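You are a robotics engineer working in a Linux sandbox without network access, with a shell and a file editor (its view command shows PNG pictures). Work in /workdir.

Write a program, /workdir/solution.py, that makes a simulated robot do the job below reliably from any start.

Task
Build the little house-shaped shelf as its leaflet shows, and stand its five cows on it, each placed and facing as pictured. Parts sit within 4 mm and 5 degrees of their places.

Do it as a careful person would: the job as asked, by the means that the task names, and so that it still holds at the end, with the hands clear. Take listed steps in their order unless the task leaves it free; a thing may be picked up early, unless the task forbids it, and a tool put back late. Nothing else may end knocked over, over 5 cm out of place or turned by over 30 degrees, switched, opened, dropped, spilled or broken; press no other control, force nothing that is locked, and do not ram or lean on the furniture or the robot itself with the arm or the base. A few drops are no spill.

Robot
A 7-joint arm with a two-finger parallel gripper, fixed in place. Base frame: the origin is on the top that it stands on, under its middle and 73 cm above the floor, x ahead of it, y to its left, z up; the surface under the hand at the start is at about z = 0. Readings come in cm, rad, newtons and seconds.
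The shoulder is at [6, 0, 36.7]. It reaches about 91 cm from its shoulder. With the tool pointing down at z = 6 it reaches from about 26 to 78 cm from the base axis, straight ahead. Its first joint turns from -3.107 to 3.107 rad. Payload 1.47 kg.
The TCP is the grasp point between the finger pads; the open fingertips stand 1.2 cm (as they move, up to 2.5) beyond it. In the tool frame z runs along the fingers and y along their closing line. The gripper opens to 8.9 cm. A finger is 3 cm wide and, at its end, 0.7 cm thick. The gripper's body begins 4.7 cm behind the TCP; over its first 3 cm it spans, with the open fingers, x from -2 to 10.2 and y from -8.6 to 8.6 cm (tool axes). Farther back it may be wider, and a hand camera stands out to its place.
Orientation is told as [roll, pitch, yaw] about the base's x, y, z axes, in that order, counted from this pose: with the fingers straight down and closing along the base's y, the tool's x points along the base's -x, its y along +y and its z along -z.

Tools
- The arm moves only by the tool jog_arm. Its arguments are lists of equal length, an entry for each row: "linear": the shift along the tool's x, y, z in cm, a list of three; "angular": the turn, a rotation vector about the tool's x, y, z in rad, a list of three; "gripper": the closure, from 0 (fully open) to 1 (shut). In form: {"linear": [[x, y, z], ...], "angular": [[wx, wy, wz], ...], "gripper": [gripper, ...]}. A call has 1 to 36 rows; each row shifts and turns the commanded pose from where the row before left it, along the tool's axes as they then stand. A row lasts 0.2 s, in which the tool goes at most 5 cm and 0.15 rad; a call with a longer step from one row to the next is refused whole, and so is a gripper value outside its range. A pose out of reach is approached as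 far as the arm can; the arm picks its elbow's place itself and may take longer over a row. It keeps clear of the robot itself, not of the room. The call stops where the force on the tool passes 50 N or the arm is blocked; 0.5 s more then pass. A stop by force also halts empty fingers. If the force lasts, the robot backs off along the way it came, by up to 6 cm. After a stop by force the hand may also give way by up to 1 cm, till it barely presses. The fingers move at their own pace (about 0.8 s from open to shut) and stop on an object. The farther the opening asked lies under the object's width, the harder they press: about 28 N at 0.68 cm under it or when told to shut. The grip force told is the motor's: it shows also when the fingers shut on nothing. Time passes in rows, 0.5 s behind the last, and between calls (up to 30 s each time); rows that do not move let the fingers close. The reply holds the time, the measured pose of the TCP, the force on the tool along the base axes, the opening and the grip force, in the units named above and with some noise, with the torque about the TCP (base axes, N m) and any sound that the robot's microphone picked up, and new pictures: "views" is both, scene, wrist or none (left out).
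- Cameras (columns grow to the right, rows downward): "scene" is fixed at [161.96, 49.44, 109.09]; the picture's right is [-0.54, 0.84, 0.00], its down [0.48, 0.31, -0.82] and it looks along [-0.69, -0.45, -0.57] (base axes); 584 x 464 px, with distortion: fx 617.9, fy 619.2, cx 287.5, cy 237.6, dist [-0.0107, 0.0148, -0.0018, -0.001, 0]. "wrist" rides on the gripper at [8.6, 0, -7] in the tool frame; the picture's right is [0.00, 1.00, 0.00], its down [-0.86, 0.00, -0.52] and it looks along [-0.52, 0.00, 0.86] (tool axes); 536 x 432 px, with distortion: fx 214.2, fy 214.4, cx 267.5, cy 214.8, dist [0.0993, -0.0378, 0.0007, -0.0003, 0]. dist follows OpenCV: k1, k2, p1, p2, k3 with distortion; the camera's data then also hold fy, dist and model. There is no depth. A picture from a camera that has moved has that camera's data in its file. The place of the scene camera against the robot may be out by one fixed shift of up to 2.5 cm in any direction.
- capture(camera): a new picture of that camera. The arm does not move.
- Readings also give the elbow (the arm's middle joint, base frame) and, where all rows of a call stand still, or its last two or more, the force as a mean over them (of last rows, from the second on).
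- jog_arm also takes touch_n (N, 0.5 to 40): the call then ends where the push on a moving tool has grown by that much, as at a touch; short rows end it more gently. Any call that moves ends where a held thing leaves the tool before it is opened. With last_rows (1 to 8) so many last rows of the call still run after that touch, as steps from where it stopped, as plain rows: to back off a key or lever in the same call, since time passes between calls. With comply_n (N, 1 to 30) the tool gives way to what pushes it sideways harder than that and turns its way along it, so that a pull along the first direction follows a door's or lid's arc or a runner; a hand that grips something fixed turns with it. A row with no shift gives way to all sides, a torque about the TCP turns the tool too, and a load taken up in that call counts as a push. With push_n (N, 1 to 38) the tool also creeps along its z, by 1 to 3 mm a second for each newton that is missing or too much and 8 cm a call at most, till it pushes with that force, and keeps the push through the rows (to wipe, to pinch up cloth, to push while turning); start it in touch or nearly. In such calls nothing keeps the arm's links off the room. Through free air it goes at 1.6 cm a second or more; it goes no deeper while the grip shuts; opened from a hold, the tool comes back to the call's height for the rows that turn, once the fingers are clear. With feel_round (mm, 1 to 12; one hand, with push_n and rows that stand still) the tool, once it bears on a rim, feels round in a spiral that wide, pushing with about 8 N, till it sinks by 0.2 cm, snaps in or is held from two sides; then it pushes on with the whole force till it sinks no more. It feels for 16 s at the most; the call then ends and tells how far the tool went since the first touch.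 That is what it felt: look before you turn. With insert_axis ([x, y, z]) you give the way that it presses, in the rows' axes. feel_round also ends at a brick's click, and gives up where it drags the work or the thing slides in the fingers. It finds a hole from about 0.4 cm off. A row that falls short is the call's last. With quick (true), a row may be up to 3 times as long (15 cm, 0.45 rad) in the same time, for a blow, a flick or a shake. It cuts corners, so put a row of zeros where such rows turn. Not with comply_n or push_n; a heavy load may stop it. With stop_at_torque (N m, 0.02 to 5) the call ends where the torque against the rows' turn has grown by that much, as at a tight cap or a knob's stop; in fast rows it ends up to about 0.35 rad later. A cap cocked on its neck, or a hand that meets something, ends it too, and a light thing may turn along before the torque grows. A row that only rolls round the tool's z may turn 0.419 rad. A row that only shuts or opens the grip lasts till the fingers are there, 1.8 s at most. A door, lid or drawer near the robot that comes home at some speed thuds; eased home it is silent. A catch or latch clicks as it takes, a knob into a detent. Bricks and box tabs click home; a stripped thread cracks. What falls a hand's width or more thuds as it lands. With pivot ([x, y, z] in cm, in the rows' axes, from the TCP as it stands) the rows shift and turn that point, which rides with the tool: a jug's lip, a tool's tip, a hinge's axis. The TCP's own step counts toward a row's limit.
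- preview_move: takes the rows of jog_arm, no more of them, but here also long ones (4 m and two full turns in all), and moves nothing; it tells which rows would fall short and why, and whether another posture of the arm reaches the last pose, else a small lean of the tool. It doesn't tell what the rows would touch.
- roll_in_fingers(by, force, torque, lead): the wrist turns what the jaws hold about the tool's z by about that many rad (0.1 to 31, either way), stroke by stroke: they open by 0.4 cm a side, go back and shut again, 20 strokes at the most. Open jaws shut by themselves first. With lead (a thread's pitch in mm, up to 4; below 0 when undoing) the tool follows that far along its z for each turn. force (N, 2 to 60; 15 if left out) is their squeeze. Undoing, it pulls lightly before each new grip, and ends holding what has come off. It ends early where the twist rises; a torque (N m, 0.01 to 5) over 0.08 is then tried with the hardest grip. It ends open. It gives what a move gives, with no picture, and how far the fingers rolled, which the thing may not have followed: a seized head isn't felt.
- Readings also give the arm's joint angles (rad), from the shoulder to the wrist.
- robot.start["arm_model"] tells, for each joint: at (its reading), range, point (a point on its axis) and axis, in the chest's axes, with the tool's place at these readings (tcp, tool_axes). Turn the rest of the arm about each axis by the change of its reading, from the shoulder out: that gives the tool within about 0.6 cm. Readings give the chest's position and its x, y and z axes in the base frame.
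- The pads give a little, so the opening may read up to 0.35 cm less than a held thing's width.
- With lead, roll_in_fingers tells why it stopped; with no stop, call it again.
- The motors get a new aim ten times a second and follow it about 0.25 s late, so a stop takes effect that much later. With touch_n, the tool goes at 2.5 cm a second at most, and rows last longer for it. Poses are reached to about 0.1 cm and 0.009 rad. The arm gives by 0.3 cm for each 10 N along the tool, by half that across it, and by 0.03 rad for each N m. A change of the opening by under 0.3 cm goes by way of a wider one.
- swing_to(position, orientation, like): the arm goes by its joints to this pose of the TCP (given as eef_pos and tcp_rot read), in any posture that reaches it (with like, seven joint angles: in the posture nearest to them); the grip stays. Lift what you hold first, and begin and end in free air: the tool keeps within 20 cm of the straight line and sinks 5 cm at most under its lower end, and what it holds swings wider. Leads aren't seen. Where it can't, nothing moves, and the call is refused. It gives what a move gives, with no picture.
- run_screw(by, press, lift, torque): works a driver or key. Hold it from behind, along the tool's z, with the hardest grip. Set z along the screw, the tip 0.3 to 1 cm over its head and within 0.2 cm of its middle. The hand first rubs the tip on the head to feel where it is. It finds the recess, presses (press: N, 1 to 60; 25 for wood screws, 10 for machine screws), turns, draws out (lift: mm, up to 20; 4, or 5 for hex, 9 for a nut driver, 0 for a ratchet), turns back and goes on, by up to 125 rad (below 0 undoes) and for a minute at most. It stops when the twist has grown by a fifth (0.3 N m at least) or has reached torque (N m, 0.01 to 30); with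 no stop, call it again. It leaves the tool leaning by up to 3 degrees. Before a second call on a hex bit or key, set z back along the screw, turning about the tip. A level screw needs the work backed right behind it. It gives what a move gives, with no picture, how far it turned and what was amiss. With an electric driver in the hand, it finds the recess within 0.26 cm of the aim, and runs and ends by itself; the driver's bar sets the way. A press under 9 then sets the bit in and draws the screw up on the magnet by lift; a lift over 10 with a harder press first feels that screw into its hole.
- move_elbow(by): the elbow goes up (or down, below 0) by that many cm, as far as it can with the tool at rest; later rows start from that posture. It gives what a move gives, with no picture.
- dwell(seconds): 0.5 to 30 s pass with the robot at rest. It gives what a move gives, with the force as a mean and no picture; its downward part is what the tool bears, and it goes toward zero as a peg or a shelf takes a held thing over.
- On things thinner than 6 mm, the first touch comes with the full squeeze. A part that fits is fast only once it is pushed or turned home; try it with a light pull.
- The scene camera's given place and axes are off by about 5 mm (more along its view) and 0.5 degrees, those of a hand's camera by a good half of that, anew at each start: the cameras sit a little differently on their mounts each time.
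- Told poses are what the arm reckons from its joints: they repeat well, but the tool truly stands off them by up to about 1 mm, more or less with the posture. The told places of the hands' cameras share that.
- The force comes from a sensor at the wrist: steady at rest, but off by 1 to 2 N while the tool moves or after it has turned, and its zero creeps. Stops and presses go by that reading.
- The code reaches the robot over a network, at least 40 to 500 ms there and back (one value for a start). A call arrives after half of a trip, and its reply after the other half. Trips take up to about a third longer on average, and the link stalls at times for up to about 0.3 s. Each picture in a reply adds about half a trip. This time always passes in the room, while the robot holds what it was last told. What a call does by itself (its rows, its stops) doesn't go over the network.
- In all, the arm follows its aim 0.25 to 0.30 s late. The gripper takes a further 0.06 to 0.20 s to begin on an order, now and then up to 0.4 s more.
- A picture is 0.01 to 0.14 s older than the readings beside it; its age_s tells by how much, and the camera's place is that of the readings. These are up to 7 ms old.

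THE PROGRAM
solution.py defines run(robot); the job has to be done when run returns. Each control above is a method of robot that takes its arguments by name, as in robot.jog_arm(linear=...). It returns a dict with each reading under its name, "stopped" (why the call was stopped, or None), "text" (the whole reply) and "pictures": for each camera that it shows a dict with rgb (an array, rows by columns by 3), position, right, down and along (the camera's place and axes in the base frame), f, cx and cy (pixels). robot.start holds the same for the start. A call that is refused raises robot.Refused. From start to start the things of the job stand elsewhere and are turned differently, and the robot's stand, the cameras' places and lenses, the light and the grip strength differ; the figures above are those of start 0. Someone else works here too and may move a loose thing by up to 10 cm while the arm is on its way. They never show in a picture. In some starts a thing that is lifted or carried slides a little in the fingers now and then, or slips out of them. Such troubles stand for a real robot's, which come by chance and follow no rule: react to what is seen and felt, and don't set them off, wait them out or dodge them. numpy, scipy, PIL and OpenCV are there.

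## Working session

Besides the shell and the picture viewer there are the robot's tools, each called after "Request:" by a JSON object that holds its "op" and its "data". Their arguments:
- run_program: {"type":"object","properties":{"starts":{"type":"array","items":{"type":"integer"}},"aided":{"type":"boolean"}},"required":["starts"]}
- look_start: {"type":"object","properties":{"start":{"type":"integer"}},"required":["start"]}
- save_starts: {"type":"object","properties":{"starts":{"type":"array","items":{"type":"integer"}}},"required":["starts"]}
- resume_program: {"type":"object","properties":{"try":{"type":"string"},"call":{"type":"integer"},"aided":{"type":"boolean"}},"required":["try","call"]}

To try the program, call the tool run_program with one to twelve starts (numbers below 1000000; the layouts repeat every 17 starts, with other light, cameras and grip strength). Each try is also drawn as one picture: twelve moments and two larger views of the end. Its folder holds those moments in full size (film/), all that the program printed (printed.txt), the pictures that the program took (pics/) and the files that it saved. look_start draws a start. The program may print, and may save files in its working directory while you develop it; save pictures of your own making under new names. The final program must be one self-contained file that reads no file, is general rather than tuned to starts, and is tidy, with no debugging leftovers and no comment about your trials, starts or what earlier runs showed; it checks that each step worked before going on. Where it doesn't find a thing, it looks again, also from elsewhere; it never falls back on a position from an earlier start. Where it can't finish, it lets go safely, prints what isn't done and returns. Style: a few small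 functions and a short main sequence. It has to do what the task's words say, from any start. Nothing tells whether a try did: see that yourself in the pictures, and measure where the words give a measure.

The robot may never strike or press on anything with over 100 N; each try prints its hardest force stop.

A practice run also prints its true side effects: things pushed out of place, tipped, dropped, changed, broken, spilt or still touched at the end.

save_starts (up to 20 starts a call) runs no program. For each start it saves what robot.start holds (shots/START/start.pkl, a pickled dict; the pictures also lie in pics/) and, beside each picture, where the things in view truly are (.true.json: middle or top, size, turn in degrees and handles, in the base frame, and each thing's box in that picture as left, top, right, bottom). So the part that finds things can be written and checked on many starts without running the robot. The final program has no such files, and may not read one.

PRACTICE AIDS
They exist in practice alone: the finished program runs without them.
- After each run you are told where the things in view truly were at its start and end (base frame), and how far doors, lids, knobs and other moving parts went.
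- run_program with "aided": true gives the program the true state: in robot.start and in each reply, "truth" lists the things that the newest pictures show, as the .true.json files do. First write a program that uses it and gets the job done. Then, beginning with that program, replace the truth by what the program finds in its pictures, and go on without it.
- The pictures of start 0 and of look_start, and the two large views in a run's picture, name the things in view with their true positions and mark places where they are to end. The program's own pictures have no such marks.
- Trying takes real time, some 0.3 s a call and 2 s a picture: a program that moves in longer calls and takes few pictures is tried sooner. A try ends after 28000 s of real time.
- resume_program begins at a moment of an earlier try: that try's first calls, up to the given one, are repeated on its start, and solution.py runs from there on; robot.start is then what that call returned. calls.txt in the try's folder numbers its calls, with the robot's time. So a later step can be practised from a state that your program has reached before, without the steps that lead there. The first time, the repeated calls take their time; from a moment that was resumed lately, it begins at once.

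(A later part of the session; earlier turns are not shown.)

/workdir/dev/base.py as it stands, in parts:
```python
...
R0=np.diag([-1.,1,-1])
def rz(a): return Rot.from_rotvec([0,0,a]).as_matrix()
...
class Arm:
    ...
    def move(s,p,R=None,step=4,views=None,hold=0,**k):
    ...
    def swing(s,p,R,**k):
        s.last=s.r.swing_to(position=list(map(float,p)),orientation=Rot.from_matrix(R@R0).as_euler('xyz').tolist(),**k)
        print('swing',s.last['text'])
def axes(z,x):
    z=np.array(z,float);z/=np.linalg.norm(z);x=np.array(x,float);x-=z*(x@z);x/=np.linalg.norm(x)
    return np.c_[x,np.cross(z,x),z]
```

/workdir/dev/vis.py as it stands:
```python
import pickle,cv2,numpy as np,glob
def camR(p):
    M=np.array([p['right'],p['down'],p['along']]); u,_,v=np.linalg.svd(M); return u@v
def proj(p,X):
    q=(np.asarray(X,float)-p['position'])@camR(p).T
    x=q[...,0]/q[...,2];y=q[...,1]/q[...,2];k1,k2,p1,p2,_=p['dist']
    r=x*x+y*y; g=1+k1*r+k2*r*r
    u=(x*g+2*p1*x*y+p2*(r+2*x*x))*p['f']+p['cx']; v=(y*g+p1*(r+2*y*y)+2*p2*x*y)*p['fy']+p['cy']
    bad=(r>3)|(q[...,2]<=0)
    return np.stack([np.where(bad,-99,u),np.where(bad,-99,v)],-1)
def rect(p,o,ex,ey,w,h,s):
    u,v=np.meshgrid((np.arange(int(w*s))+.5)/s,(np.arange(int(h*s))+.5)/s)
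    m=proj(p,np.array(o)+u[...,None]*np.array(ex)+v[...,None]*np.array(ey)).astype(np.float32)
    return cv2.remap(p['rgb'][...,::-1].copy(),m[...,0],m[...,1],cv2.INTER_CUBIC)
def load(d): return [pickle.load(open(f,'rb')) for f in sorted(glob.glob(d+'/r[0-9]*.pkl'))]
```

View /workdir/v/leaf.png

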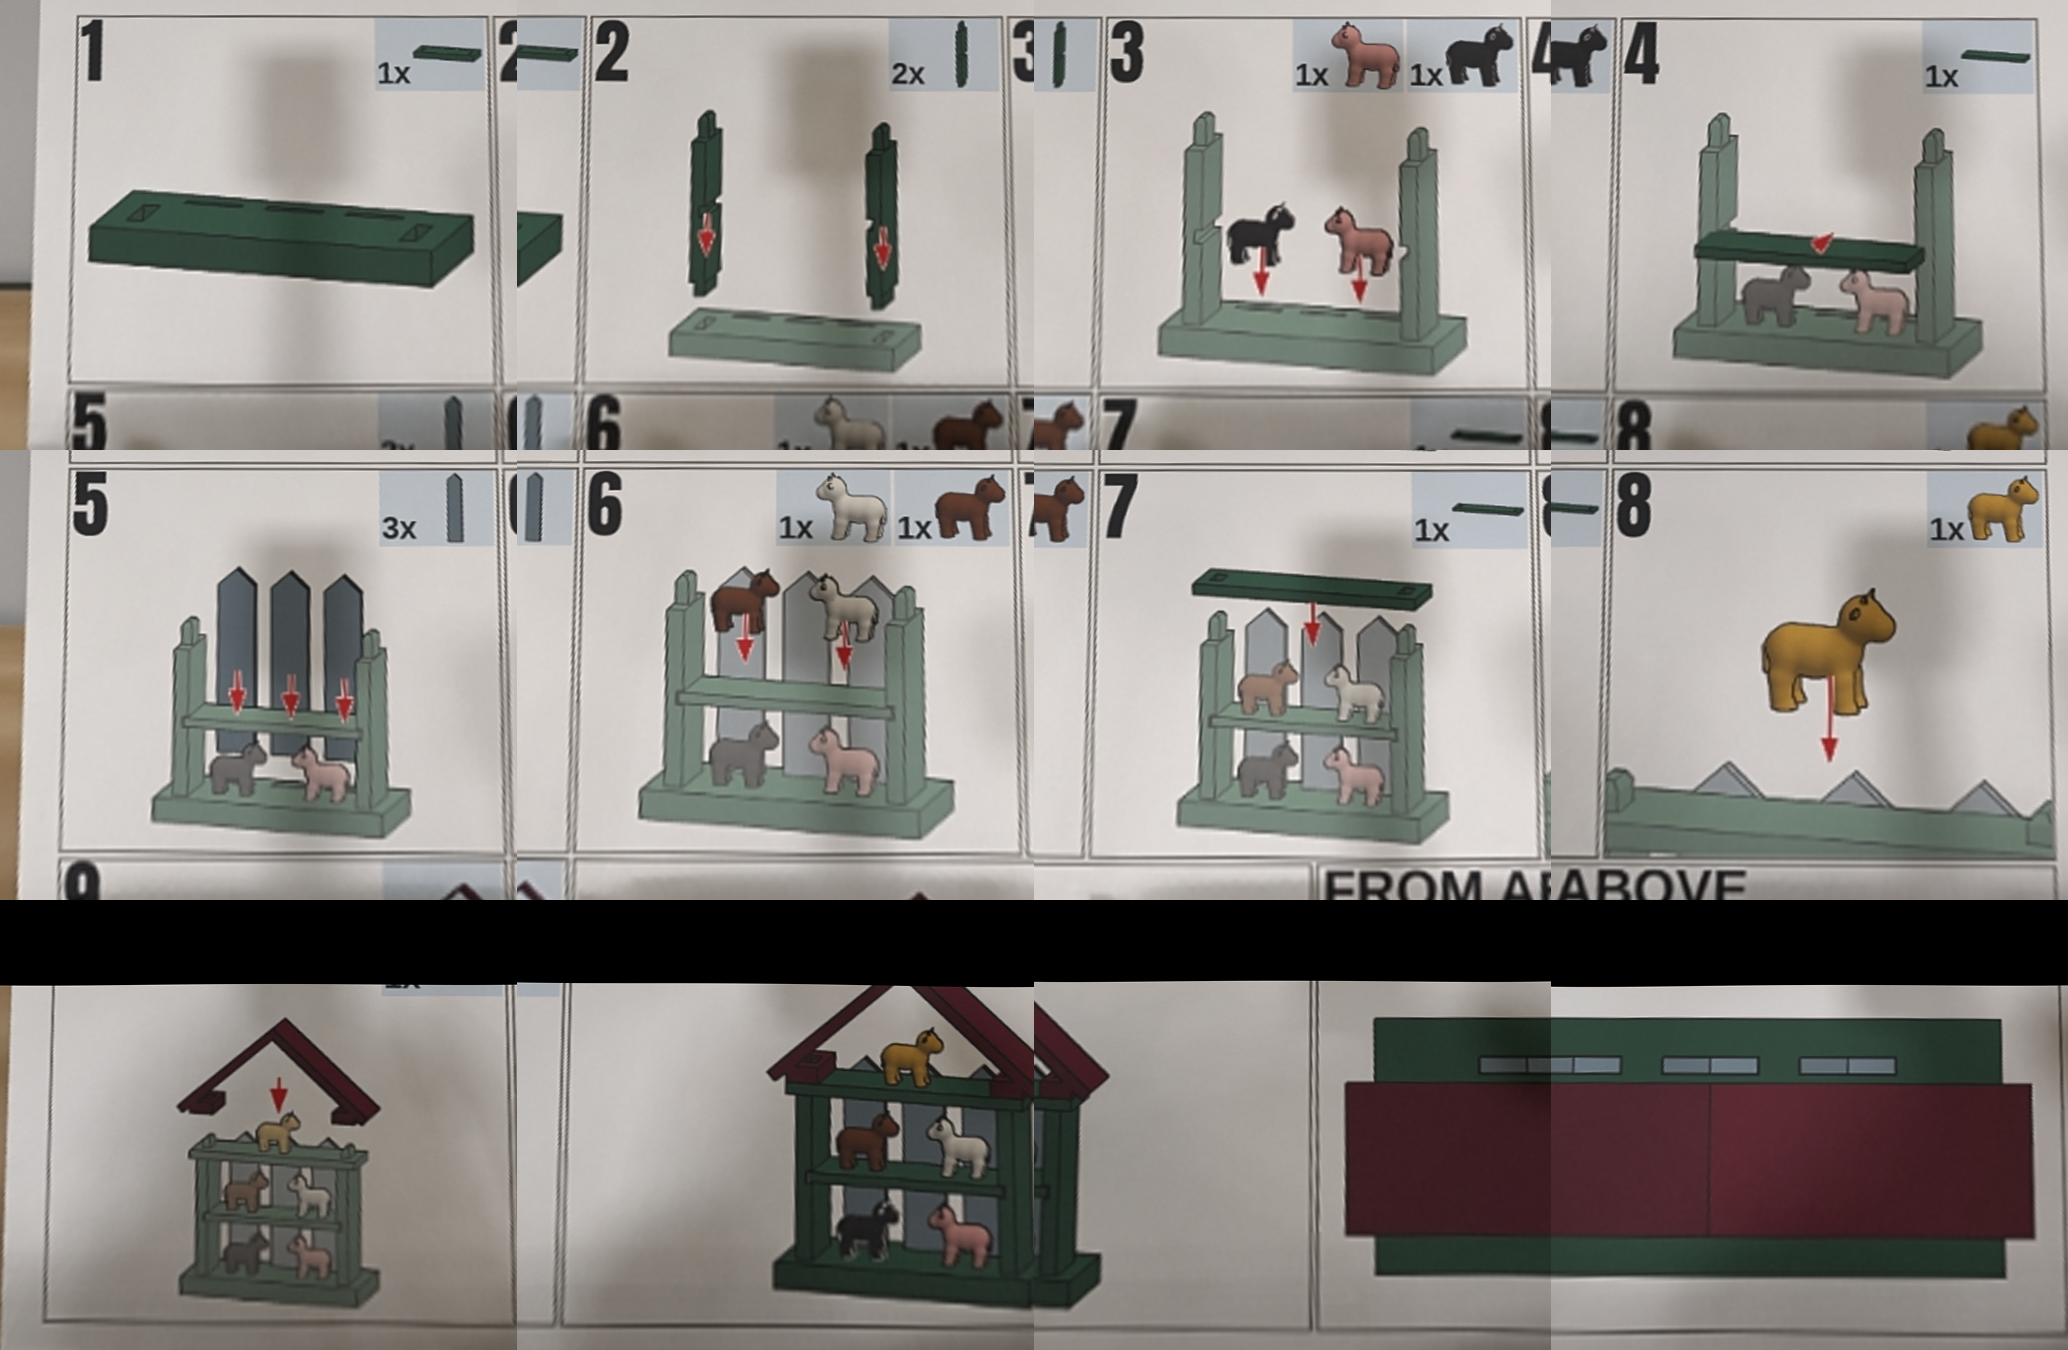

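View /workdir/runs/003_start7/film.png

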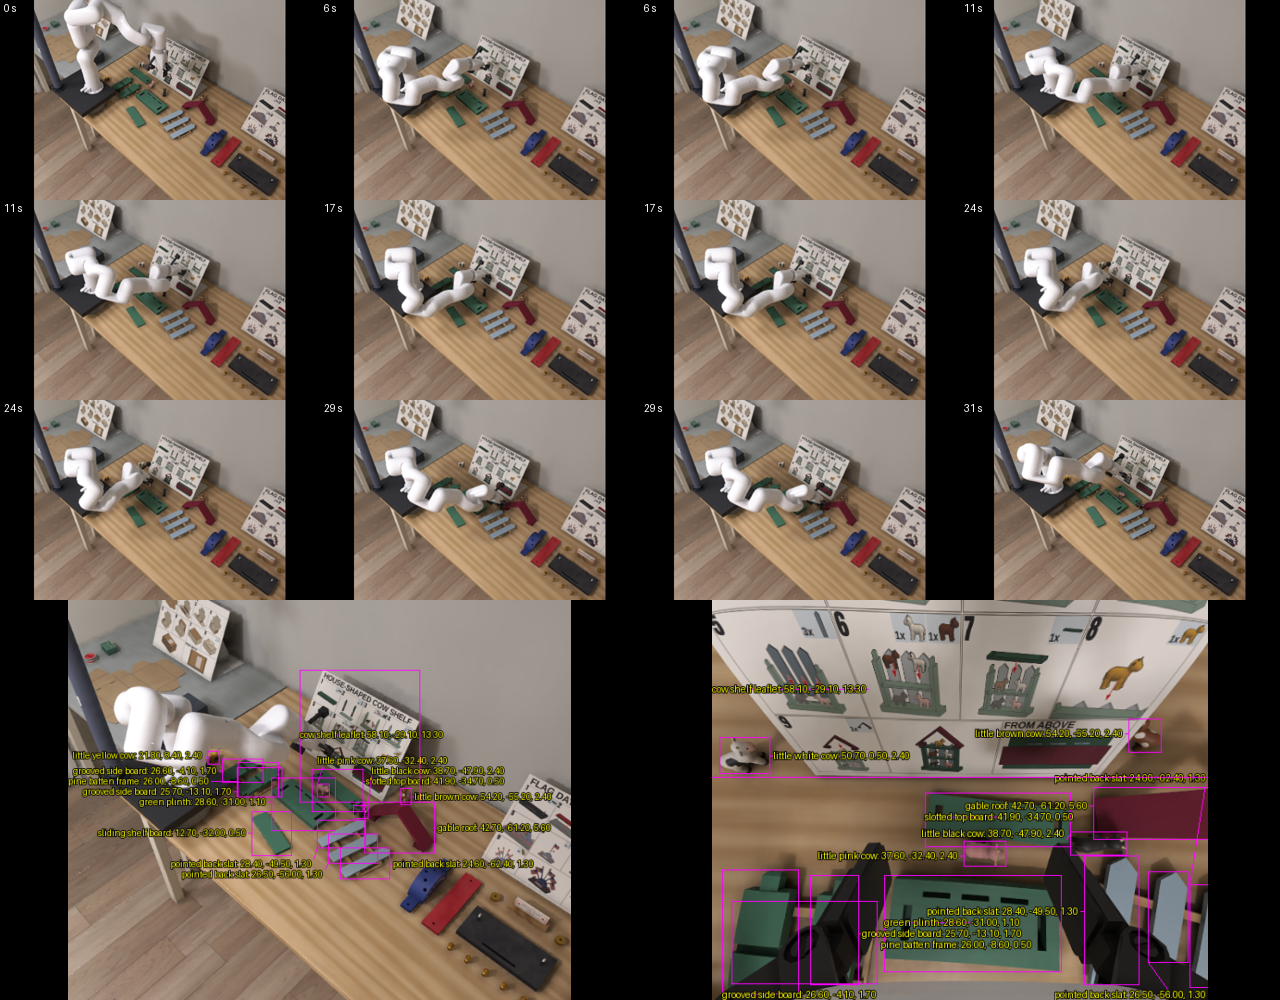

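```bash
cd /workdir; ls runs/003_start7/film; cat runs/003_start7/calls.txt | head -5
```

```text
00_0s.png
01_6s.png
02_6s.png
03_11s.png
04_11s.png
05_17s.png
06_17s.png
07_24s.png
08_24s.png
09_29s.png
10_29s.png
11_31s.png
1 1.0 s jog_arm
2 4.4 s swing_to
3 5.6 s jog_arm
4 7.9 s jog_arm
5 9.6 s jog_arm
```

```bash
cd /workdir; cat > dev/e1.py <<'E'
def run(robot):
    a=Arm(robot)
    c=robot.start['pictures']['scene']
    z=c['right']; 
    mid=c['position']+c['along']*42
    a.move(a.p+[0,0,20])
    R=axes(c['down'],-c['along'])
    p=mid+R[:,2]*8
    a.swing(p,R)
    for g in (0,.3,.5,.7,1):
        a.grip=g
        a.move(p,R,views='both',hold=6)
    a.grip=.5
    for k in (1,-1):
        R2=R@rz(k*np.pi/2)
        a.swing(p,R2)
        a.move(p,R2,views='both',hold=6)
    # are rows relative to the commanded or the measured pose?
    for i in range(6):
        r=robot.jog_arm(linear=[[0,0,0]],angular=[[0,0,0]],gripper=[.5]); print(r['eef_pos'],r['tcp_rot'],r['joint angles'])
    for i in range(8):
        r=robot.jog_arm(linear=[[0.03,0,0]],angular=[[0,0,0]],gripper=[.5]); print(r['eef_pos'],r['tcp_rot'])
    print(robot.preview_move(linear=[[0,0,10],[0,0,50]],angular=[[0,0,0]]*2,gripper=[.5]*2))
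    print(robot.capture(camera='wrist').keys())
E
cat dev/base.py dev/e1.py > solution.py
```

```text
(no output)
```

Request:
{"op": "run_program", "data": {"starts": [5], "aided": true}}

```text
start 5: the program ran to its end; ended at 38 s after 27 calls; force stops 0; side effects: none; picture: runs/004_start5/film.png
truly, at the start (base frame, cm): green plinth middle [40.8, -29.1, 1.1], turned -175.0 degrees; grooved side board middle [71.2, -25.9, 1.7], turned 107.0 degrees; grooved side board middle [62.6, -28.5, 1.7], turned 107.0 degrees; pointed back slat middle [18.9, -21.6, 1.3], turned -169.0 degrees; pointed back slat middle [12.3, -22.9, 1.3], turned -169.0 degrees; pointed back slat middle [5.7, -24.1, 1.3], turned -169.0 degrees; sliding shelf board middle [39.0, -12.4, 0.5], turned -40.0 degrees; slotted top board middle [62.2, -46.2, 0.5], turned 175.0 degrees; gable roof middle [8.4, -42.4, 5.6], turned 179.0 degrees; little black cow middle [35.8, -46.1, 2.4], turned -92.0 degrees; little pink cow middle [44.6, -42.1, 2.4], turned 16.0 degrees; little brown cow middle [27.6, -41.4, 2.4], turned 108.0 degrees; little white cow middle [34.9, -39.3, 2.4], turned -5.0 degrees; little yellow cow middle [53.5, -13.6, 2.4], turned -62.0 degrees; pine batten frame middle [12.3, -22.6, 0.5], turned -169.0 degrees; pine batten frame middle [66.9, -27.0, 0.5], turned -163.0 degrees
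truly, at the end (base frame, cm): green plinth middle [40.8, -29.1, 1.1], turned -175.0 degrees; grooved side board middle [71.2, -25.9, 1.7], turned 107.0 degrees; grooved side board middle [62.6, -28.5, 1.7], turned 107.0 degrees; pointed back slat middle [18.9, -21.6, 1.3], turned -169.0 degrees; pointed back slat middle [12.3, -22.9, 1.3], turned -169.0 degrees; pointed back slat middle [5.7, -24.1, 1.3], turned -169.0 degrees; sliding shelf board middle [39.0, -12.4, 0.5], turned -40.0 degrees; slotted top board middle [62.2, -46.2, 0.5], turned 175.0 degrees; little black cow middle [35.8, -46.1, 2.4], turned -92.0 degrees; little pink cow middle [44.6, -42.1, 2.4], turned 16.0 degrees; little brown cow middle [27.6, -41.4, 2.4], turned 108.0 degrees; little white cow middle [34.9, -39.3, 2.4], turned -5.0 degrees

[72.73, -1.85, 52.35] [1.014, -0.002, -0.96] [-0.677, 0.197, 0.559, 1.653, 0.894, 0.717, -2.866]
[72.73, -1.85, 52.35] [1.014, -0.002, -0.96]
[72.66, -1.78, 52.32] [1.014, -0.002, -0.96]
[72.67, -1.78, 52.33] [1.014, -0.002, -0.96]
[72.67, -1.78, 52.33] [1.014, -0.002, -0.96]
[72.61, -1.68, 52.32] [1.014, -0.002, -0.96]
[72.61, -1.69, 52.31] [1.014, -0.002, -0.96]
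[72.61, -1.69, 52.31] [1.014, -0.002, -0.96]
[72.61, -1.69, 52.31] [1.014, -0.002, -0.96]
{'stopped': None, 'text': 'would fall short: row 2 (row 2: the arm is stretched; short by 30.8 cm and 0.0 rad; no clear posture reaches the last pose from here)', 'would fall short': 'row 2 (row 2: the arm is stretched; short by 30.8 cm and 0.0 rad; no clear posture reaches the last pose from here)', 'truth': [{'name': 'green plinth', 'centre': [40.8, -29.1, 1.1], 'size': [22.0, 9.4, 2.2], 'yaw': -175.0, 'tilt': 0, 'foot_top_z': [0.0, 2.2]}, {'name': 'grooved side board', 'centre': [71.2, -25.9, 1.7], 'size': [1.4, 5.6, 17.6], 'yaw': 107.0, 'tilt': 90, 'foot_top_z': [1.0, 2.4]}, {'name': 'grooved side board', 'centre': [62.6, -28.5, 1.7], 'size': [1.4, 5.6, 17.6], 'yaw': 107.0, 'tilt': 90, 'foot_top_z': [1.0, 2.4]}, {'name': 'pointed back slat', 'centre': [18.9, -21.6, 1.3], 'size': [3.6, 0.6, 17.6], 'yaw': -169.0, 'tilt': 90, 'foot_top_z': [1.0, 1.6]}, {'name': 'pointed back slat', 'centre': [12.3, -22.9, 1.3], 'size': [3.6, 0.6, 17.6], 'yaw': -169.0, 'tilt': 90, 'foot_top_z': [1.0, 1.6]}, {'name': 'pointed back slat', 'centre': [5.7, -24.1, 1.3], 'size': [3.6, 0.6, 17.6], 'yaw': -169.0, 'tilt': 90, 'foot_top_z': [1.0, 1.6]}, {'name': 'sliding shelf board', 'centre': [39.0, -12.4, 0.5], 'size': [17.3, 5.6, 1.0], 'yaw': -40.0, 'tilt': 0, 'foot_top_z': [0.0, 1.0]}, {'name': 'slotted top board', 'centre': [62.2, -46.2, 0.5], 'size': [20.8, 5.6, 1.0], 'yaw': 175.0, 'tilt': 0, 'foot_top_z': [0.0, 1.0]}, {'name': 'little black cow', 'centre': [35.8, -46.1, 2.4], 'size': [5.3, 2.9, 4.8], 'yaw': -92.0, 'tilt': 0, 'foot_top_z': [0.0, 4.8]}, {'name': 'little pink cow', 'centre': [44.6, -42.1, 2.4], 'size': [5.3, 2.9, 4.8], 'yaw': 16.0, 'tilt': 0, 'foot_top_z': [0.0, 4.8]}, {'name': 'little brown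 cow', 'centre': [27.6, -41.4, 2.4], 'size': [5.3, 2.9, 4.8], 'yaw': 108.0, 'tilt': 0, 'foot_top_z': [0.0, 4.8]}, {'name': 'little white cow', 'centre': [34.9, -39.3, 2.4], 'size': [5.3, 2.9, 4.8], 'yaw': -5.0, 'tilt': 0, 'foot_top_z': [0.0, 4.8]}], 'pictures': {}}
dict_keys(['stopped', 'text', 'taken', 'truth', 'pictures'])
```

Request:
{"op": "save_starts", "data": {"starts": [17,18,29,32,49,100012,555555]}}

```text
shots/17: start.pkl, pics/000_scene.true.json, pics/000_wrist.true.json
shots/18: start.pkl, pics/000_scene.true.json, pics/000_wrist.true.json
shots/29: start.pkl, pics/000_scene.true.json, pics/000_wrist.true.json
shots/32: start.pkl, pics/000_scene.true.json, pics/000_wrist.true.json
shots/49: start.pkl, pics/000_scene.true.json, pics/000_wrist.true.json
shots/100012: start.pkl, pics/000_scene.true.json, pics/000_wrist.true.json
shots/555555: start.pkl, pics/000_scene.true.json, pics/000_wrist.true.json
```

```bash
cd /workdir; grep -v -e chest -e truth runs/004_start5/printed.txt | grep -e move -e '^\[' | cut -c1-200; python3 -c "
import json,pickle
for i in [17,18,29,32,49,100012,555555]:
  d=pickle.load(open(f'shots/{i}/start.pkl','rb'))
  print(i,i%17,d['eef_pos'],d['pictures']['scene']['position'],[(t['centre'][:2],t['yaw']) for t in json.load(open(f'shots/{i}/pics/000_scene.true.json'))['things']][0:12:3])
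import sys; sys.path.insert(0,'dev')
from vis import *
from base import *
ims=[]
for r in load('runs/004_start5'):
  R=Rot.from_euler('xyz',r['tcp_rot']).as_matrix()@R0; p=np.array(r['eef_pos'])
  c=r['pictures']['scene']
  ex=R[:,0] if abs(R[:,0]@c['right'])>.5 else R[:,1]
  im=rect(c,p-ex*14-R[:,2]*24,ex,R[:,2],28,28,18)
  for k in range(0,29,2):
    col=(0,0,255) if k==14 else (255,255,0)
    im[::4,min(k*18,503)]=col; im[min(k*18,503),::4]=(0,0,255) if k==24 else (255,255,0)
  ims.append(im)
ims.append(cv2.resize(c['rgb'][...,::-1],(504,504)))
cv2.imwrite('v/a.png',np.vstack([np.hstack(ims[:4]),np.hstack(ims[4:])]))
"
```

```text
move [ 34.73 -21.02  44.54] err [ 0.02  0.   -0.03] [ 0.    -0.001  0.   ] None [-0.1, 0.1, -0.2] 8.89 1.6
move [72.68 -1.8  52.36] err [ 0.05 -0.03  0.05] [0.002 0.003 0.   ] None [-0.4, 0.4, 0.0] 8.89 8.4
move [72.68 -1.8  52.36] err [-0.05 -0.   -0.02] [-0.006 -0.003 -0.001] None [-0.5, 0.5, -0.1] 6.19 10.5
move [72.68 -1.8  52.36] err [-0.04 -0.   -0.01] [ 0.004 -0.002 -0.001] None [-0.5, 0.2, -0.1] 4.41 12.5
move [72.68 -1.8  52.36] err [-0.04 -0.   -0.01] [ 0.004 -0.002 -0.001] None [-0.6, 0.4, -0.2] 2.69 14.6
move [72.68 -1.8  52.36] err [ 0.1  -0.01 -0.  ] [-0.008  0.001 -0.002] None [-0.5, 0.4, -0.1] 0.0 16.6
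move [72.68 -1.8  52.36] err [-0.01  0.01  0.01] [-0.001  0.001 -0.001] None [-0.6, 0.3, -0.3] 4.44 21.1
move [72.68 -1.8  52.36] err [ 0.05 -0.05 -0.  ] [ 0.    -0.004  0.003] None [-0.2, 0.6, 0.0] 4.44 27.4
[72.73, -1.85, 52.35] [1.014, -0.002, -0.96] [-0.677, 0.197, 0.559, 1.653, 0.894, 0.717, -2.866]
[72.73, -1.85, 52.35] [1.014, -0.002, -0.96] [-0.677, 0.197, 0.559, 1.653, 0.894, 0.717, -2.866]
[72.73, -1.85, 52.35] [1.014, -0.002, -0.96] [-0.677, 0.197, 0.559, 1.653, 0.894, 0.717, -2.866]
[72.73, -1.85, 52.35] [1.014, -0.002, -0.96] [-0.677, 0.197, 0.559, 1.653, 0.894, 0.717, -2.866]
[72.73, -1.85, 52.35] [1.014, -0.002, -0.96] [-0.677, 0.197, 0.559, 1.653, 0.894, 0.717, -2.866]
[72.73, -1.85, 52.35] [1.014, -0.002, -0.96] [-0.677, 0.197, 0.559, 1.653, 0.894, 0.717, -2.866]
[72.73, -1.85, 52.35] [1.014, -0.002, -0.96]
[72.66, -1.78, 52.32] [1.014, -0.002, -0.96]
[72.67, -1.78, 52.33] [1.014, -0.002, -0.96]
[72.67, -1.78, 52.33] [1.014, -0.002, -0.96]
[72.61, -1.68, 52.32] [1.014, -0.002, -0.96]
[72.61, -1.69, 52.31] [1.014, -0.002, -0.96]
[72.61, -1.69, 52.31] [1.014, -0.002, -0.96]
[72.61, -1.69, 52.31] [1.014, -0.002, -0.96]
17 0 [48.48, 7.36, 31.52] [109.95  29.72 113.5 ] [([35.0, -32.1], -176.0), ([16.3, -21.3], -157.0), ([41.1, -13.5], 135.0), ([51.0, -39.6], -162.0)]
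18 1 [23.79, -46.87, 32.1] [98.89 14.62 78.68] [([35.3, -31.2], 178.0), ([13.4, -26.2], 159.0), ([33.7, -10.2], 146.0), ([51.5, -39.6], 62.0)]
29 12 [10.72, -38.59, 29.81] [106.5  -12.48  81.09] [([49.1, -31.8], 179.0), ([31.8, -23.4], 164.0), ([55.5, -20.3], 179.0), ([26.8, -42.8], 89.0)]
32 15 [45.64, 1.89, 34.93] [148.77  29.94 141.35] [([54.0, -32.4], 175.0), ([34.6, -20.9], -178.0), ([57.6, -10.2], 52.0), ([21.1, -52.1], -102.0)]
49 15 [53.27, 2.81, 24.78] [107.63  10.91  80.95] [([54.0, -32.4], 175.0), ([34.6, -20.9], -178.0), ([57.6, -10.2], 52.0), ([21.1, -52.2], -102.0)]
100012 1 [22.29, -39.56, 24.23] [98.5  10.96 80.9 ] [([35.3, -31.2], 178.0), ([13.4, -26.2], 159.0), ([33.7, -10.2], 146.0), ([51.5, -39.6], 62.0)]
555555 12 [26.24, -40.25, 32.08] [104.48   7.43  76.22] [([49.1, -31.8], 179.0), ([31.8, -23.4], 164.0), ([55.5, -20.3], 179.0), ([26.8, -42.8], 89.0)]
```

View /workdir/v/a.png

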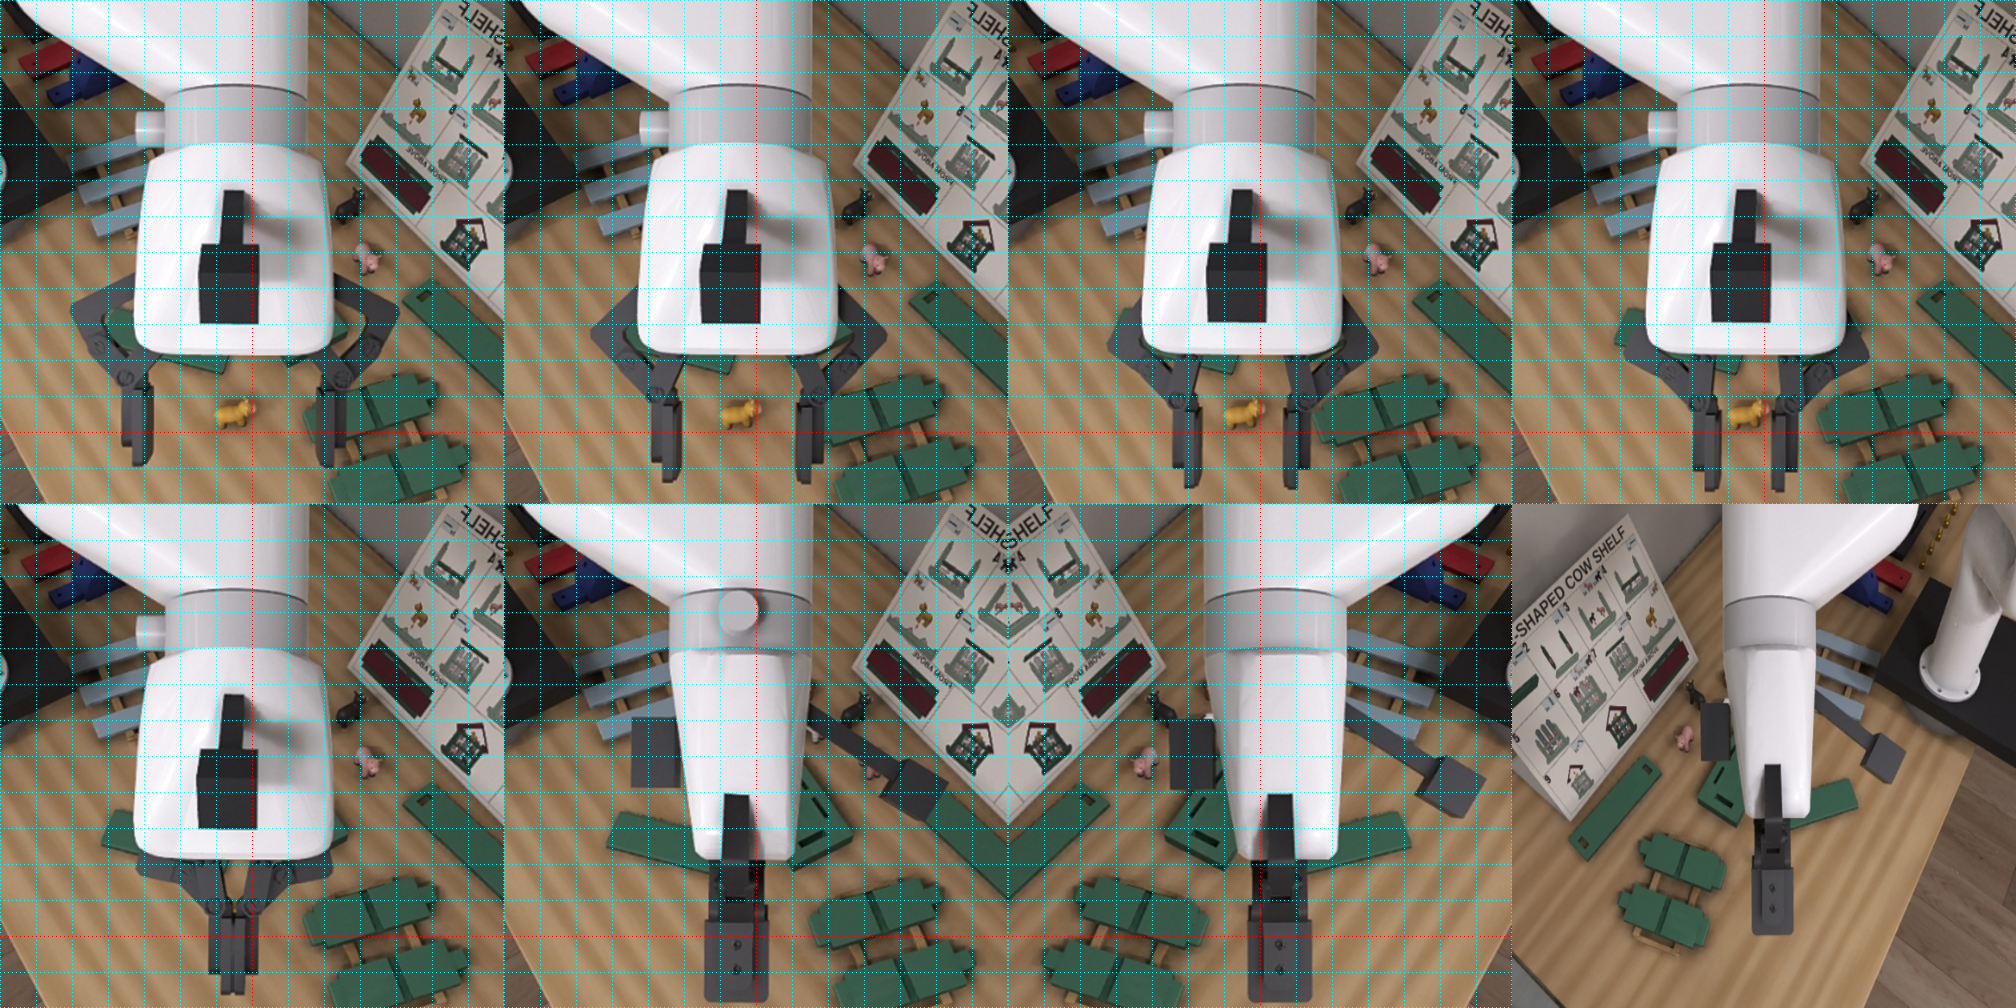

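```bash
cd /workdir; cat > dev/kin.py <<'E'
import numpy as np, pickle
from scipy.spatial.transform import Rotation as Rot
def pose(x=0,y=0,z=0,yaw=0,pitch=0,roll=0):
    T=np.eye(4); T[:3,:3]=Rot.from_euler('ZYX',[yaw,pitch,roll],degrees=True).as_matrix(); T[:3,3]=x,y,z; return T
inv=np.linalg.inv
DOWN=pose(pitch=180)
class Kin:
    def __init__(s,start):
        m=start['arm_model']
        s.at=np.array(m['at']); s.lo,s.hi=np.array(m['range']).T
        s.axis=np.array(m['axis']); s.axis/=np.linalg.norm(s.axis,axis=1)[:,None]; s.point=np.array(m['point'])+start['chest position']
        s.tool=np.eye(4); s.tool[:3,:3]=Rot.from_euler('xyz',start['tcp_rot']).as_matrix()@DOWN[:3,:3]; s.tool[:3,3]=start['eef_pos']
    def fk(s,q):
        T=np.tile(np.eye(4),(len(q),1,1)); ax=[];pt=[]
        for a,p,d in zip(s.axis,s.point,(q-s.at).T):
            ax.append(T[:,:3,:3]@a); pt.append(T[:,:3,:3]@p+T[:,:3,3])
            S=np.tile(np.eye(4),(len(q),1,1)); S[:,:3,:3]=Rot.from_rotvec(d[:,None]*a).as_matrix(); S[:,:3,3]=p-S[:,:3,:3]@p
            T=T@S
        return T@s.tool,np.stack(ax,1),np.stack(pt,1)
    def ik(s,goals,q=None,n=60):
        goals=np.array(goals)
        if q is None:
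            w=goals[:,:3,3]-24*goals[:,:3,2]-s.point[0]
            q=np.tile([0,.3,0,1.6,0,1.2,0],(len(goals),1)); q[:,0]=np.arctan2(w[:,1],w[:,0])
        else: q=np.tile(q,(len(goals),1))
        for i in range(n):
            T,ax,pt=s.fk(q)
            e=np.c_[(goals[:,:3,3]-T[:,:3,3])/30,Rot.from_matrix(goals[:,:3,:3]@T[:,:3,:3].transpose(0,2,1)).as_rotvec()]
            if i<3: q[:,6]+=(e[:,3:]*ax[:,6]).sum(1); continue
            J=np.concatenate([np.cross(ax,T[:,None,:3,3]-pt)/30,ax],2)*np.array([1,1,.4,1,1,1,1])[:,None]
            dq=(J@np.linalg.solve(J.transpose(0,2,1)@J+.002*np.eye(6),e[...,None]))[...,0]*[1,1,.4,1,1,1,1]
            q+=dq/np.maximum(1,np.abs(dq).max(1)/.3)[:,None]
            q[:,:6]=np.clip(q[:,:6],s.lo[:6]+.1,s.hi[:6]-.1)
        q[:,6]=(q[:,6]+np.pi)%(2*np.pi)-np.pi
        return q,(np.abs(e).max(1)<.002)&(np.abs(q[:,6])<s.hi[6]-.1)
def reading(r):
    T=np.eye(4); T[:3,:3]=Rot.from_euler('xyz',r['tcp_rot']).as_matrix()@DOWN[:3,:3]; T[:3,3]=r['eef_pos']; return T
class Arm:
    def __init__(s,robot):
        s.r=robot; s.last=robot.start; s.grip=0; s.n=0; s.k=Kin(robot.start); s.cmd=s.T
    @property
    def T(s): return reading(s.last)
    @property
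    def q(s): return np.array(s.last['joint angles'])
    def report(s,what,G):
        print(what,np.round(G[:3,3],2),'err',np.round((s.T-G)[:3,3],2),np.round(Rot.from_matrix((s.T@inv(G))[:3,:3]).as_rotvec(),3),s.last['stopped'],s.last['wrist_force'],s.last['width'],s.last['clock'],s.q.round(2))
    def move(s,G,step=4,hold=0,**k):
        D=inv(s.cmd)@G; d=D[:3,3]; w=Rot.from_matrix(D[:3,:3]).as_rotvec()
        n=int(max(1,np.ceil(np.linalg.norm(d)/step),np.ceil(np.linalg.norm(w)/.13)))
        lin=[Rot.from_rotvec(-w*i/n).apply(d/n).tolist() for i in range(n)]+[[0,0,0]]*hold
        s.last=s.r.jog_arm(linear=lin,angular=[(w/n).tolist()]*n+[[0,0,0]]*hold,gripper=[s.grip]*(n+hold),**k)
        s.cmd=s.T if s.last['stopped'] else G
        s.report('move',G); s.keep()
        return s.last
    def keep(s):
        if s.last.get('pictures'):
            pickle.dump(s.last,open(f'r{s.n:03d}.pkl','wb')); s.n+=1
    def snap(s,c='wrist'):
        s.last={**s.last,**s.r.capture(camera=c)}; s.keep()
    def swing(s,G):
        q,ok=s.k.ik([G])
        if not ok[0]: print('no ik',G[:3,3]); return False
        try: s.last=s.r.swing_to(position=G[:3,3].tolist(),orientation=Rot.from_matrix((G@inv(DOWN))[:3,:3]).as_euler('xyz').tolist(),like=q[0].tolist())
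        except s.r.Refused as e: print('refused',e); return False
        s.cmd=G; s.report('swing',G); print('    like',q[0].round(2)); return True
CAM=pose(8.6,0,-7,pitch=-31.13)@pose(yaw=90)
E
cat > dev/e2.py <<'E'
def run(robot):
    a=Arm(robot)
    tr=robot.start['truth']
    for i,d in ((0,19),(2,18),(3,19),(7,18),(8,24)):
        t=tr[i]; print(t['name'])
        for yaw,tilt in ((0,0),(180,0),(90,30),(270,30),(0,35),(180,35)):
            G=pose(*t['centre'],yaw=t['yaw']+yaw)@pose(roll=180+tilt)@pose(z=-d)@inv(CAM)
            if G[2,2]>-.8: G=pose(*t['centre'],yaw=t['yaw']+yaw)@pose(roll=180-tilt)@pose(z=-d)@inv(CAM)
            if i==3: G[2,3]=max(G[2,3],13)
            if i==8: G[2,3]=max(G[2,3],15)
            H=G.copy(); H[2,3]=28
            if a.swing(H):
                a.move(G,hold=1,views='wrist'); a.move(H)
    G=pose(45,-15,20)@DOWN
    a.swing(G)
    rng=np.random.default_rng(0)
    for s in (.05,.05,.05,.05,.05,.05,.2,.2,.2,.2,.2,.2,1,1,1,1,1,1):
        G=pose(*rng.normal(size=3)*s,*rng.normal(size=3)*s*2)@G
        a.move(G)
    print(a.last['text'])
E
cat dev/kin.py dev/e2.py > solution.py; python3 -c "
import sys; sys.path.insert(0,'dev')
from kin import *
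print(CAM.round(2))
"
```

```text
[[ 0.   -0.86 -0.52  8.6 ]
 [ 1.    0.    0.    0.  ]
 [ 0.   -0.52  0.86 -7.  ]
 [ 0.    0.    0.    1.  ]]
```

Request:
{"op": "run_program", "data": {"starts": [0], "aided": true}}

```text
start 0: the program ran to its end; ended at 164 s after 75 calls; force stops 0; side effects: none; picture: runs/006_start0/film.png
truly, at the start (base frame, cm): green plinth middle [35.0, -32.1, 1.1], turned -176.0 degrees; grooved side board middle [65.0, -19.9, 1.7], turned 108.0 degrees; grooved side board middle [56.4, -22.6, 1.7], turned 108.0 degrees; pointed back slat middle [16.3, -21.3, 1.3], turned -157.0 degrees; pointed back slat middle [10.1, -23.9, 1.3], turned -157.0 degrees; pointed back slat middle [3.9, -26.5, 1.3], turned -157.0 degrees; sliding shelf board middle [41.1, -13.5, 0.5], turned 135.0 degrees; slotted top board middle [65.2, -46.3, 0.5], turned 46.0 degrees; gable roof middle [7.1, -43.2, 5.6], turned -170.0 degrees; little black cow middle [51.0, -39.6, 2.4], turned -162.0 degrees; little pink cow middle [50.0, -46.3, 2.4], turned 62.0 degrees; little brown cow middle [28.4, -41.9, 2.4], turned 98.0 degrees; little white cow middle [27.0, -16.3, 2.4], turned -102.0 degrees; little yellow cow middle [38.5, -41.6, 2.4], turned 15.0 degrees; cow shelf leaflet middle [32.9, -60.8, 13.3], turned 180.0 degrees; pine batten frame middle [10.0, -23.6, 0.5], turned -157.0 degrees
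truly, at the end (base frame, cm): green plinth middle [35.0, -32.1, 1.1], turned -176.0 degrees; grooved side board middle [65.0, -19.9, 1.7], turned 108.0 degrees; grooved side board middle [56.4, -22.6, 1.7], turned 108.0 degrees; pointed back slat middle [16.3, -21.3, 1.3], turned -157.0 degrees; pointed back slat middle [10.1, -23.9, 1.3], turned -157.0 degrees; pointed back slat middle [3.9, -26.5, 1.3], turned -157.0 degrees; sliding shelf board middle [41.1, -13.5, 0.5], turned 135.0 degrees; slotted top board middle [65.2, -46.3, 0.5], turned 46.0 degrees; gable roof middle [7.1, -43.2, 5.6], turned -170.0 degrees; little black cow middle [51.0, -39.6, 2.4], turned -162.0 degrees; little pink cow middle [50.0, -46.3, 2.4], turned 62.0 degrees; little brown cow middle [28.4, -41.9, 2.4], turned 98.0 degrees; little white cow middle [27.0, -16.3, 2.4], turned -102.0 degrees; little yellow cow middle [38.5, -41.6, 2.4], turned 15.0 degrees; pine batten frame middle [60.7, -21.1, 0.5], turned -162.0 degrees; pine batten frame middle [10.0, -23.6, 0.5], turned -157.0 degrees
[ 0.05 -0.02 -0.02] [0.004 0.001 0.005] None [0.2, -0.2, 0.0] 8.88 150.5 [-0.65  0.03  0.28  2.41 -0.    0.7   2.77]
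move [ 44.86 -15.03  20.06] err [ 0.08 -0.03  0.03] [0.003 0.001 0.004] None [0.2, -0.2, -0.1] 8.88 151.5 [-0.65  0.03  0.28  2.41 -0.    0.7   2.77]
move [ 44.7  -14.8   20.45] err [ 0.02 -0.01  0.01] [-0.004  0.003  0.002] None [0.6, -0.5, -0.5] 8.88 152.5 [-0.65  0.01  0.28  2.42  0.02  0.7   2.75]
move [ 45.14 -15.02  19.84] err [ 0.05 -0.05  0.08] [-0.001  0.001  0.004] None [0.7, 0.2, -0.4] 8.88 153.6 [-0.65  0.04  0.28  2.4   0.02  0.71  2.74]
move [ 45.37 -15.23  19.85] err [-0.   -0.01  0.03] [-0.003 -0.006  0.004] None [0.5, 0.3, -0.3] 8.88 154.6 [-0.66  0.05  0.28  2.39  0.03  0.7   2.74]
move [ 45.02 -14.84  20.38] err [-0.01 -0.    0.02] [ 0.002  0.003 -0.001] None [0.3, 0.2, -0.6] 8.88 155.6 [-0.65  0.02  0.28  2.4   0.04  0.72  2.74]
move [ 44.93 -15.19  20.65] err [0.02 0.03 0.05] [0.004 0.    0.003] None [0.5, 0.2, -0.3] 8.88 156.6 [-0.66  0.02  0.27  2.4   0.04  0.73  2.73]
move [ 45.02 -15.72  20.69] err [ 0.01 -0.01 -0.03] [ 0.001 -0.    -0.002] None [0.0, 0.0, -0.3] 8.88 157.6 [-0.66  0.03  0.27  2.39  0.04  0.73  2.74]
move [ 44.74 -19.04  23.02] err [ 0.01 -0.    0.03] [ 0.003  0.    -0.   ] None [0.6, 0.1, -0.4] 8.88 158.9 [-0.7   0.01  0.22  2.33  0.1   0.8   2.65]
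move [ 44.06 -17.12  24.5 ] err [ 0.01 -0.03 -0.01] [ 0.003 -0.     0.001] None [0.3, 0.1, -0.3] 8.88 159.9 [-0.68 -0.08  0.24  2.4   0.09  0.8   2.72]
move [ 42.94 -15.92  25.19] err [-0.    0.01  0.04] [ 0.003 -0.005  0.001] None [0.4, -0.1, -0.7] 8.88 160.9 [-0.67 -0.14  0.21  2.44  0.19  0.83  2.59]
move [ 42.42 -16.35  23.79] err [0.02 0.03 0.01] [-0.002 -0.003 -0.001] None [0.2, -0.1, -0.5] 8.88 161.9 [-0.68 -0.11  0.2   2.44  0.22  0.81  2.58]
move [ 42.09 -19.82  21.12] err [0.03 0.06 0.05] [-0.003  0.002  0.003] None [0.8, -0.4, -0.9] 8.88 163.2 [-0.72  0.01  0.15  2.39  0.21  0.79  2.54]
move [ 40.45 -23.18  22.6 ] err [-0.01  0.    0.  ] [ 0.002 -0.001 -0.003] None [0.8, 0.2, -0.3] 8.88 164.4 [-0.77 -0.01  0.09  2.36  0.26  0.84  2.46]
clock: 164.4
eef_pos: [40.44, -23.18, 22.6]
tcp_rot: [0.182, -0.061, -0.169]
wrist_force: [0.8, 0.2, -0.3]
moment: [-0.01, 0.13, 0.02]
width: 8.88
grasp_force: 0.0
joint angles: [-0.768, -0.007, 0.094, 2.363, 0.255, 0.838, 2.456]
elbow: [10.0, -3.09, 66.0]
joints allow a turn about the tool's z of: [0.524, -5.411]
chest position: [-0.01, 0.01, 36.71]
chest axes: [[1.0, 0.0, 0.0], [0.0, 1.0, 0.0], [0.0, 0.0, 1.0]]
```

```bash
cd /workdir; cut -c1-170 runs/005_start0/printed.txt | head -30; grep -c -e 'no ik' -e refused runs/005_start0/printed.txt;  tail -30 runs/005_start0/printed.txt | head -18 | cut -c1-80
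```

```text
cut: runs/005_start0/printed.txt: No such file or directory
grep: runs/005_start0/printed.txt: No such file or directory
tail: cannot open 'runs/005_start0/printed.txt' for reading: No such file or directory
```

```bash
cd /workdir; f=runs/006_start0/printed.txt; cut -c1-170 $f | head -20; grep -e 'no ik' -e refused $f | cut -c1-300; python3 -c "
import sys; sys.path.insert(0,'dev')
from vis import *
rs=load('runs/006_start0'); print(len(rs))
ims=[r['pictures']['wrist']['rgb'][40:360,68:468,::-1] for r in rs]
ims+=[ims[0]*0]*(-len(ims)%5)
cv2.imwrite('v/a.png',np.vstack([np.hstack(ims[i:i+5]) for i in range(0,len(ims),5)]))
"
```

```text
green plinth
swing [ 34.74 -28.37  28.  ] err [ 0.02  0.05 -0.02] [-0.002 -0.003  0.002] None [-2.2, 1.4, -0.6] 8.88 1.8 [-0.64 -0.35 -0.    2.66 -0.78  0.59  1.46]
    like [-0.65 -0.35 -0.    2.66 -0.77  0.59  1.45]
move [ 34.74 -28.37   9.66] err [-0.04 -0.02 -0.1 ] [ 0.    -0.002  0.002] None [-2.1, 1.1, -0.6] 8.88 3.8 [-0.76  0.27  0.03  2.54 -1.77  0.38  2.47]
move [ 34.74 -28.37  28.  ] err [-0.01  0.04  0.05] [ 0.001 -0.003  0.003] None [-2.2, 0.9, -0.8] 8.88 5.8 [-0.64 -0.35 -0.    2.66 -0.77  0.59  1.45]
swing [ 35.26 -35.83  28.  ] err [ 0.01  0.   -0.02] [-0.001  0.004 -0.002] None [-3.9, 1.1, -2.4] 8.88 11.4 [-1.04  0.41  0.04  1.64  0.23  1.58 -2.7 ]
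    like [-1.03  0.41  0.01  1.64  0.24  1.58 -2.71]
move [ 35.26 -35.83   9.66] err [ 0.02 -0.02 -0.02] [-0.001  0.004 -0.002] None [-3.9, 1.6, -2.5] 8.88 13.5 [-1.03  0.7   0.04  1.76  0.24  1.19 -2.78]
move [ 35.26 -35.83  28.  ] err [-0.05 -0.01  0.03] [-0.005  0.006 -0.003] None [-3.7, 1.6, -2.6] 8.88 15.4 [-1.05  0.41  0.04  1.64  0.23  1.58 -2.7 ]
swing [ 36.04 -32.03  28.  ] err [-0.03  0.02 -0.01] [ 0.003  0.001 -0.001] None [-3.6, 1.8, -2.6] 8.88 18.5 [-0.78 -0.05 -0.04  2.24  0.02  0.94 -0.9 ]
    like [-0.82 -0.05  0.    2.25  0.02  0.94 -0.9 ]
move [ 36.04 -32.03  10.39] err [ 0.02  0.01 -0.02] [ 0.002 -0.001 -0.   ] None [-3.2, 1.4, -2.3] 8.88 20.5 [-0.83  0.33  0.01  2.37  0.04  0.43 -0.92]
move [ 36.04 -32.03  28.  ] err [-0.04  0.01  0.05] [-0.002 -0.003 -0.   ] None [-3.4, 1.4, -1.7] 8.88 22.4 [-0.81 -0.06 -0.02  2.25  0.02  0.93 -0.91]
swing [ 33.96 -32.17  28.  ] err [-0.   -0.01  0.02] [ 0.002 -0.002  0.   ] None [-0.2, 0.0, -0.3] 8.88 27.0 [-0.87 -0.08  0.02  2.27 -0.02  0.96  2.23]
    like [-0.85 -0.08 -0.    2.27 -0.02  0.96  2.24]
move [ 33.96 -32.17  10.39] err [-0.01  0.03  0.  ] [ 0.002 -0.002  0.002] None [0.1, 0.3, -0.1] 8.88 29.0 [-0.84  0.31 -0.01  2.4  -0.02  0.44  2.24]
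move [ 33.96 -32.17  28.  ] err [-0.04  0.02  0.02] [ 0.    -0.002  0.002] None [0.0, -0.3, -0.1] 8.88 31.1 [-0.81 -0.08 -0.04  2.27 -0.02  0.96  2.23]
swing [ 35.13 -33.94  28.  ] err [-0.03 -0.05 -0.01] [ 0.     0.    -0.001] None [-2.3, 0.9, -1.8] 8.88 34.0 [-0.78  0.02 -0.11  2.15  0.05  1.03  0.59]
    like [-0.88  0.02  0.    2.15  0.05  1.03  0.6 ]
move [ 35.13 -33.94  10.26] err [-0.04  0.   -0.01] [ 0.002  0.    -0.002] None [-2.5, 1.4, -1.6] 8.88 36.0 [-0.86  0.38 -0.02  2.28  0.09  0.54  0.55]
no ik [ 14.83761107 -17.85482758  28.        ]
no ik [ 17.76238893 -24.74517242  28.        ]
refused it found no way there; nothing moved
refused it found no way there; nothing moved
no ik [ 15.57905725 -19.60156533  28.        ]
no ik [ 67.89227221 -48.89989705  28.        ]
no ik [ 64.82507961 -46.68824143  28.        ]
no ik [ 65.57492039 -45.91175857  28.        ]
no ik [ 64.28533377 -45.41671708  28.        ]
no ik [ 66.11466623 -47.18328292  28.        ]
no ik [  7.74991283 -46.8858388   28.        ]
no ik [  6.28159713 -38.55860666  28.        ]
18
```

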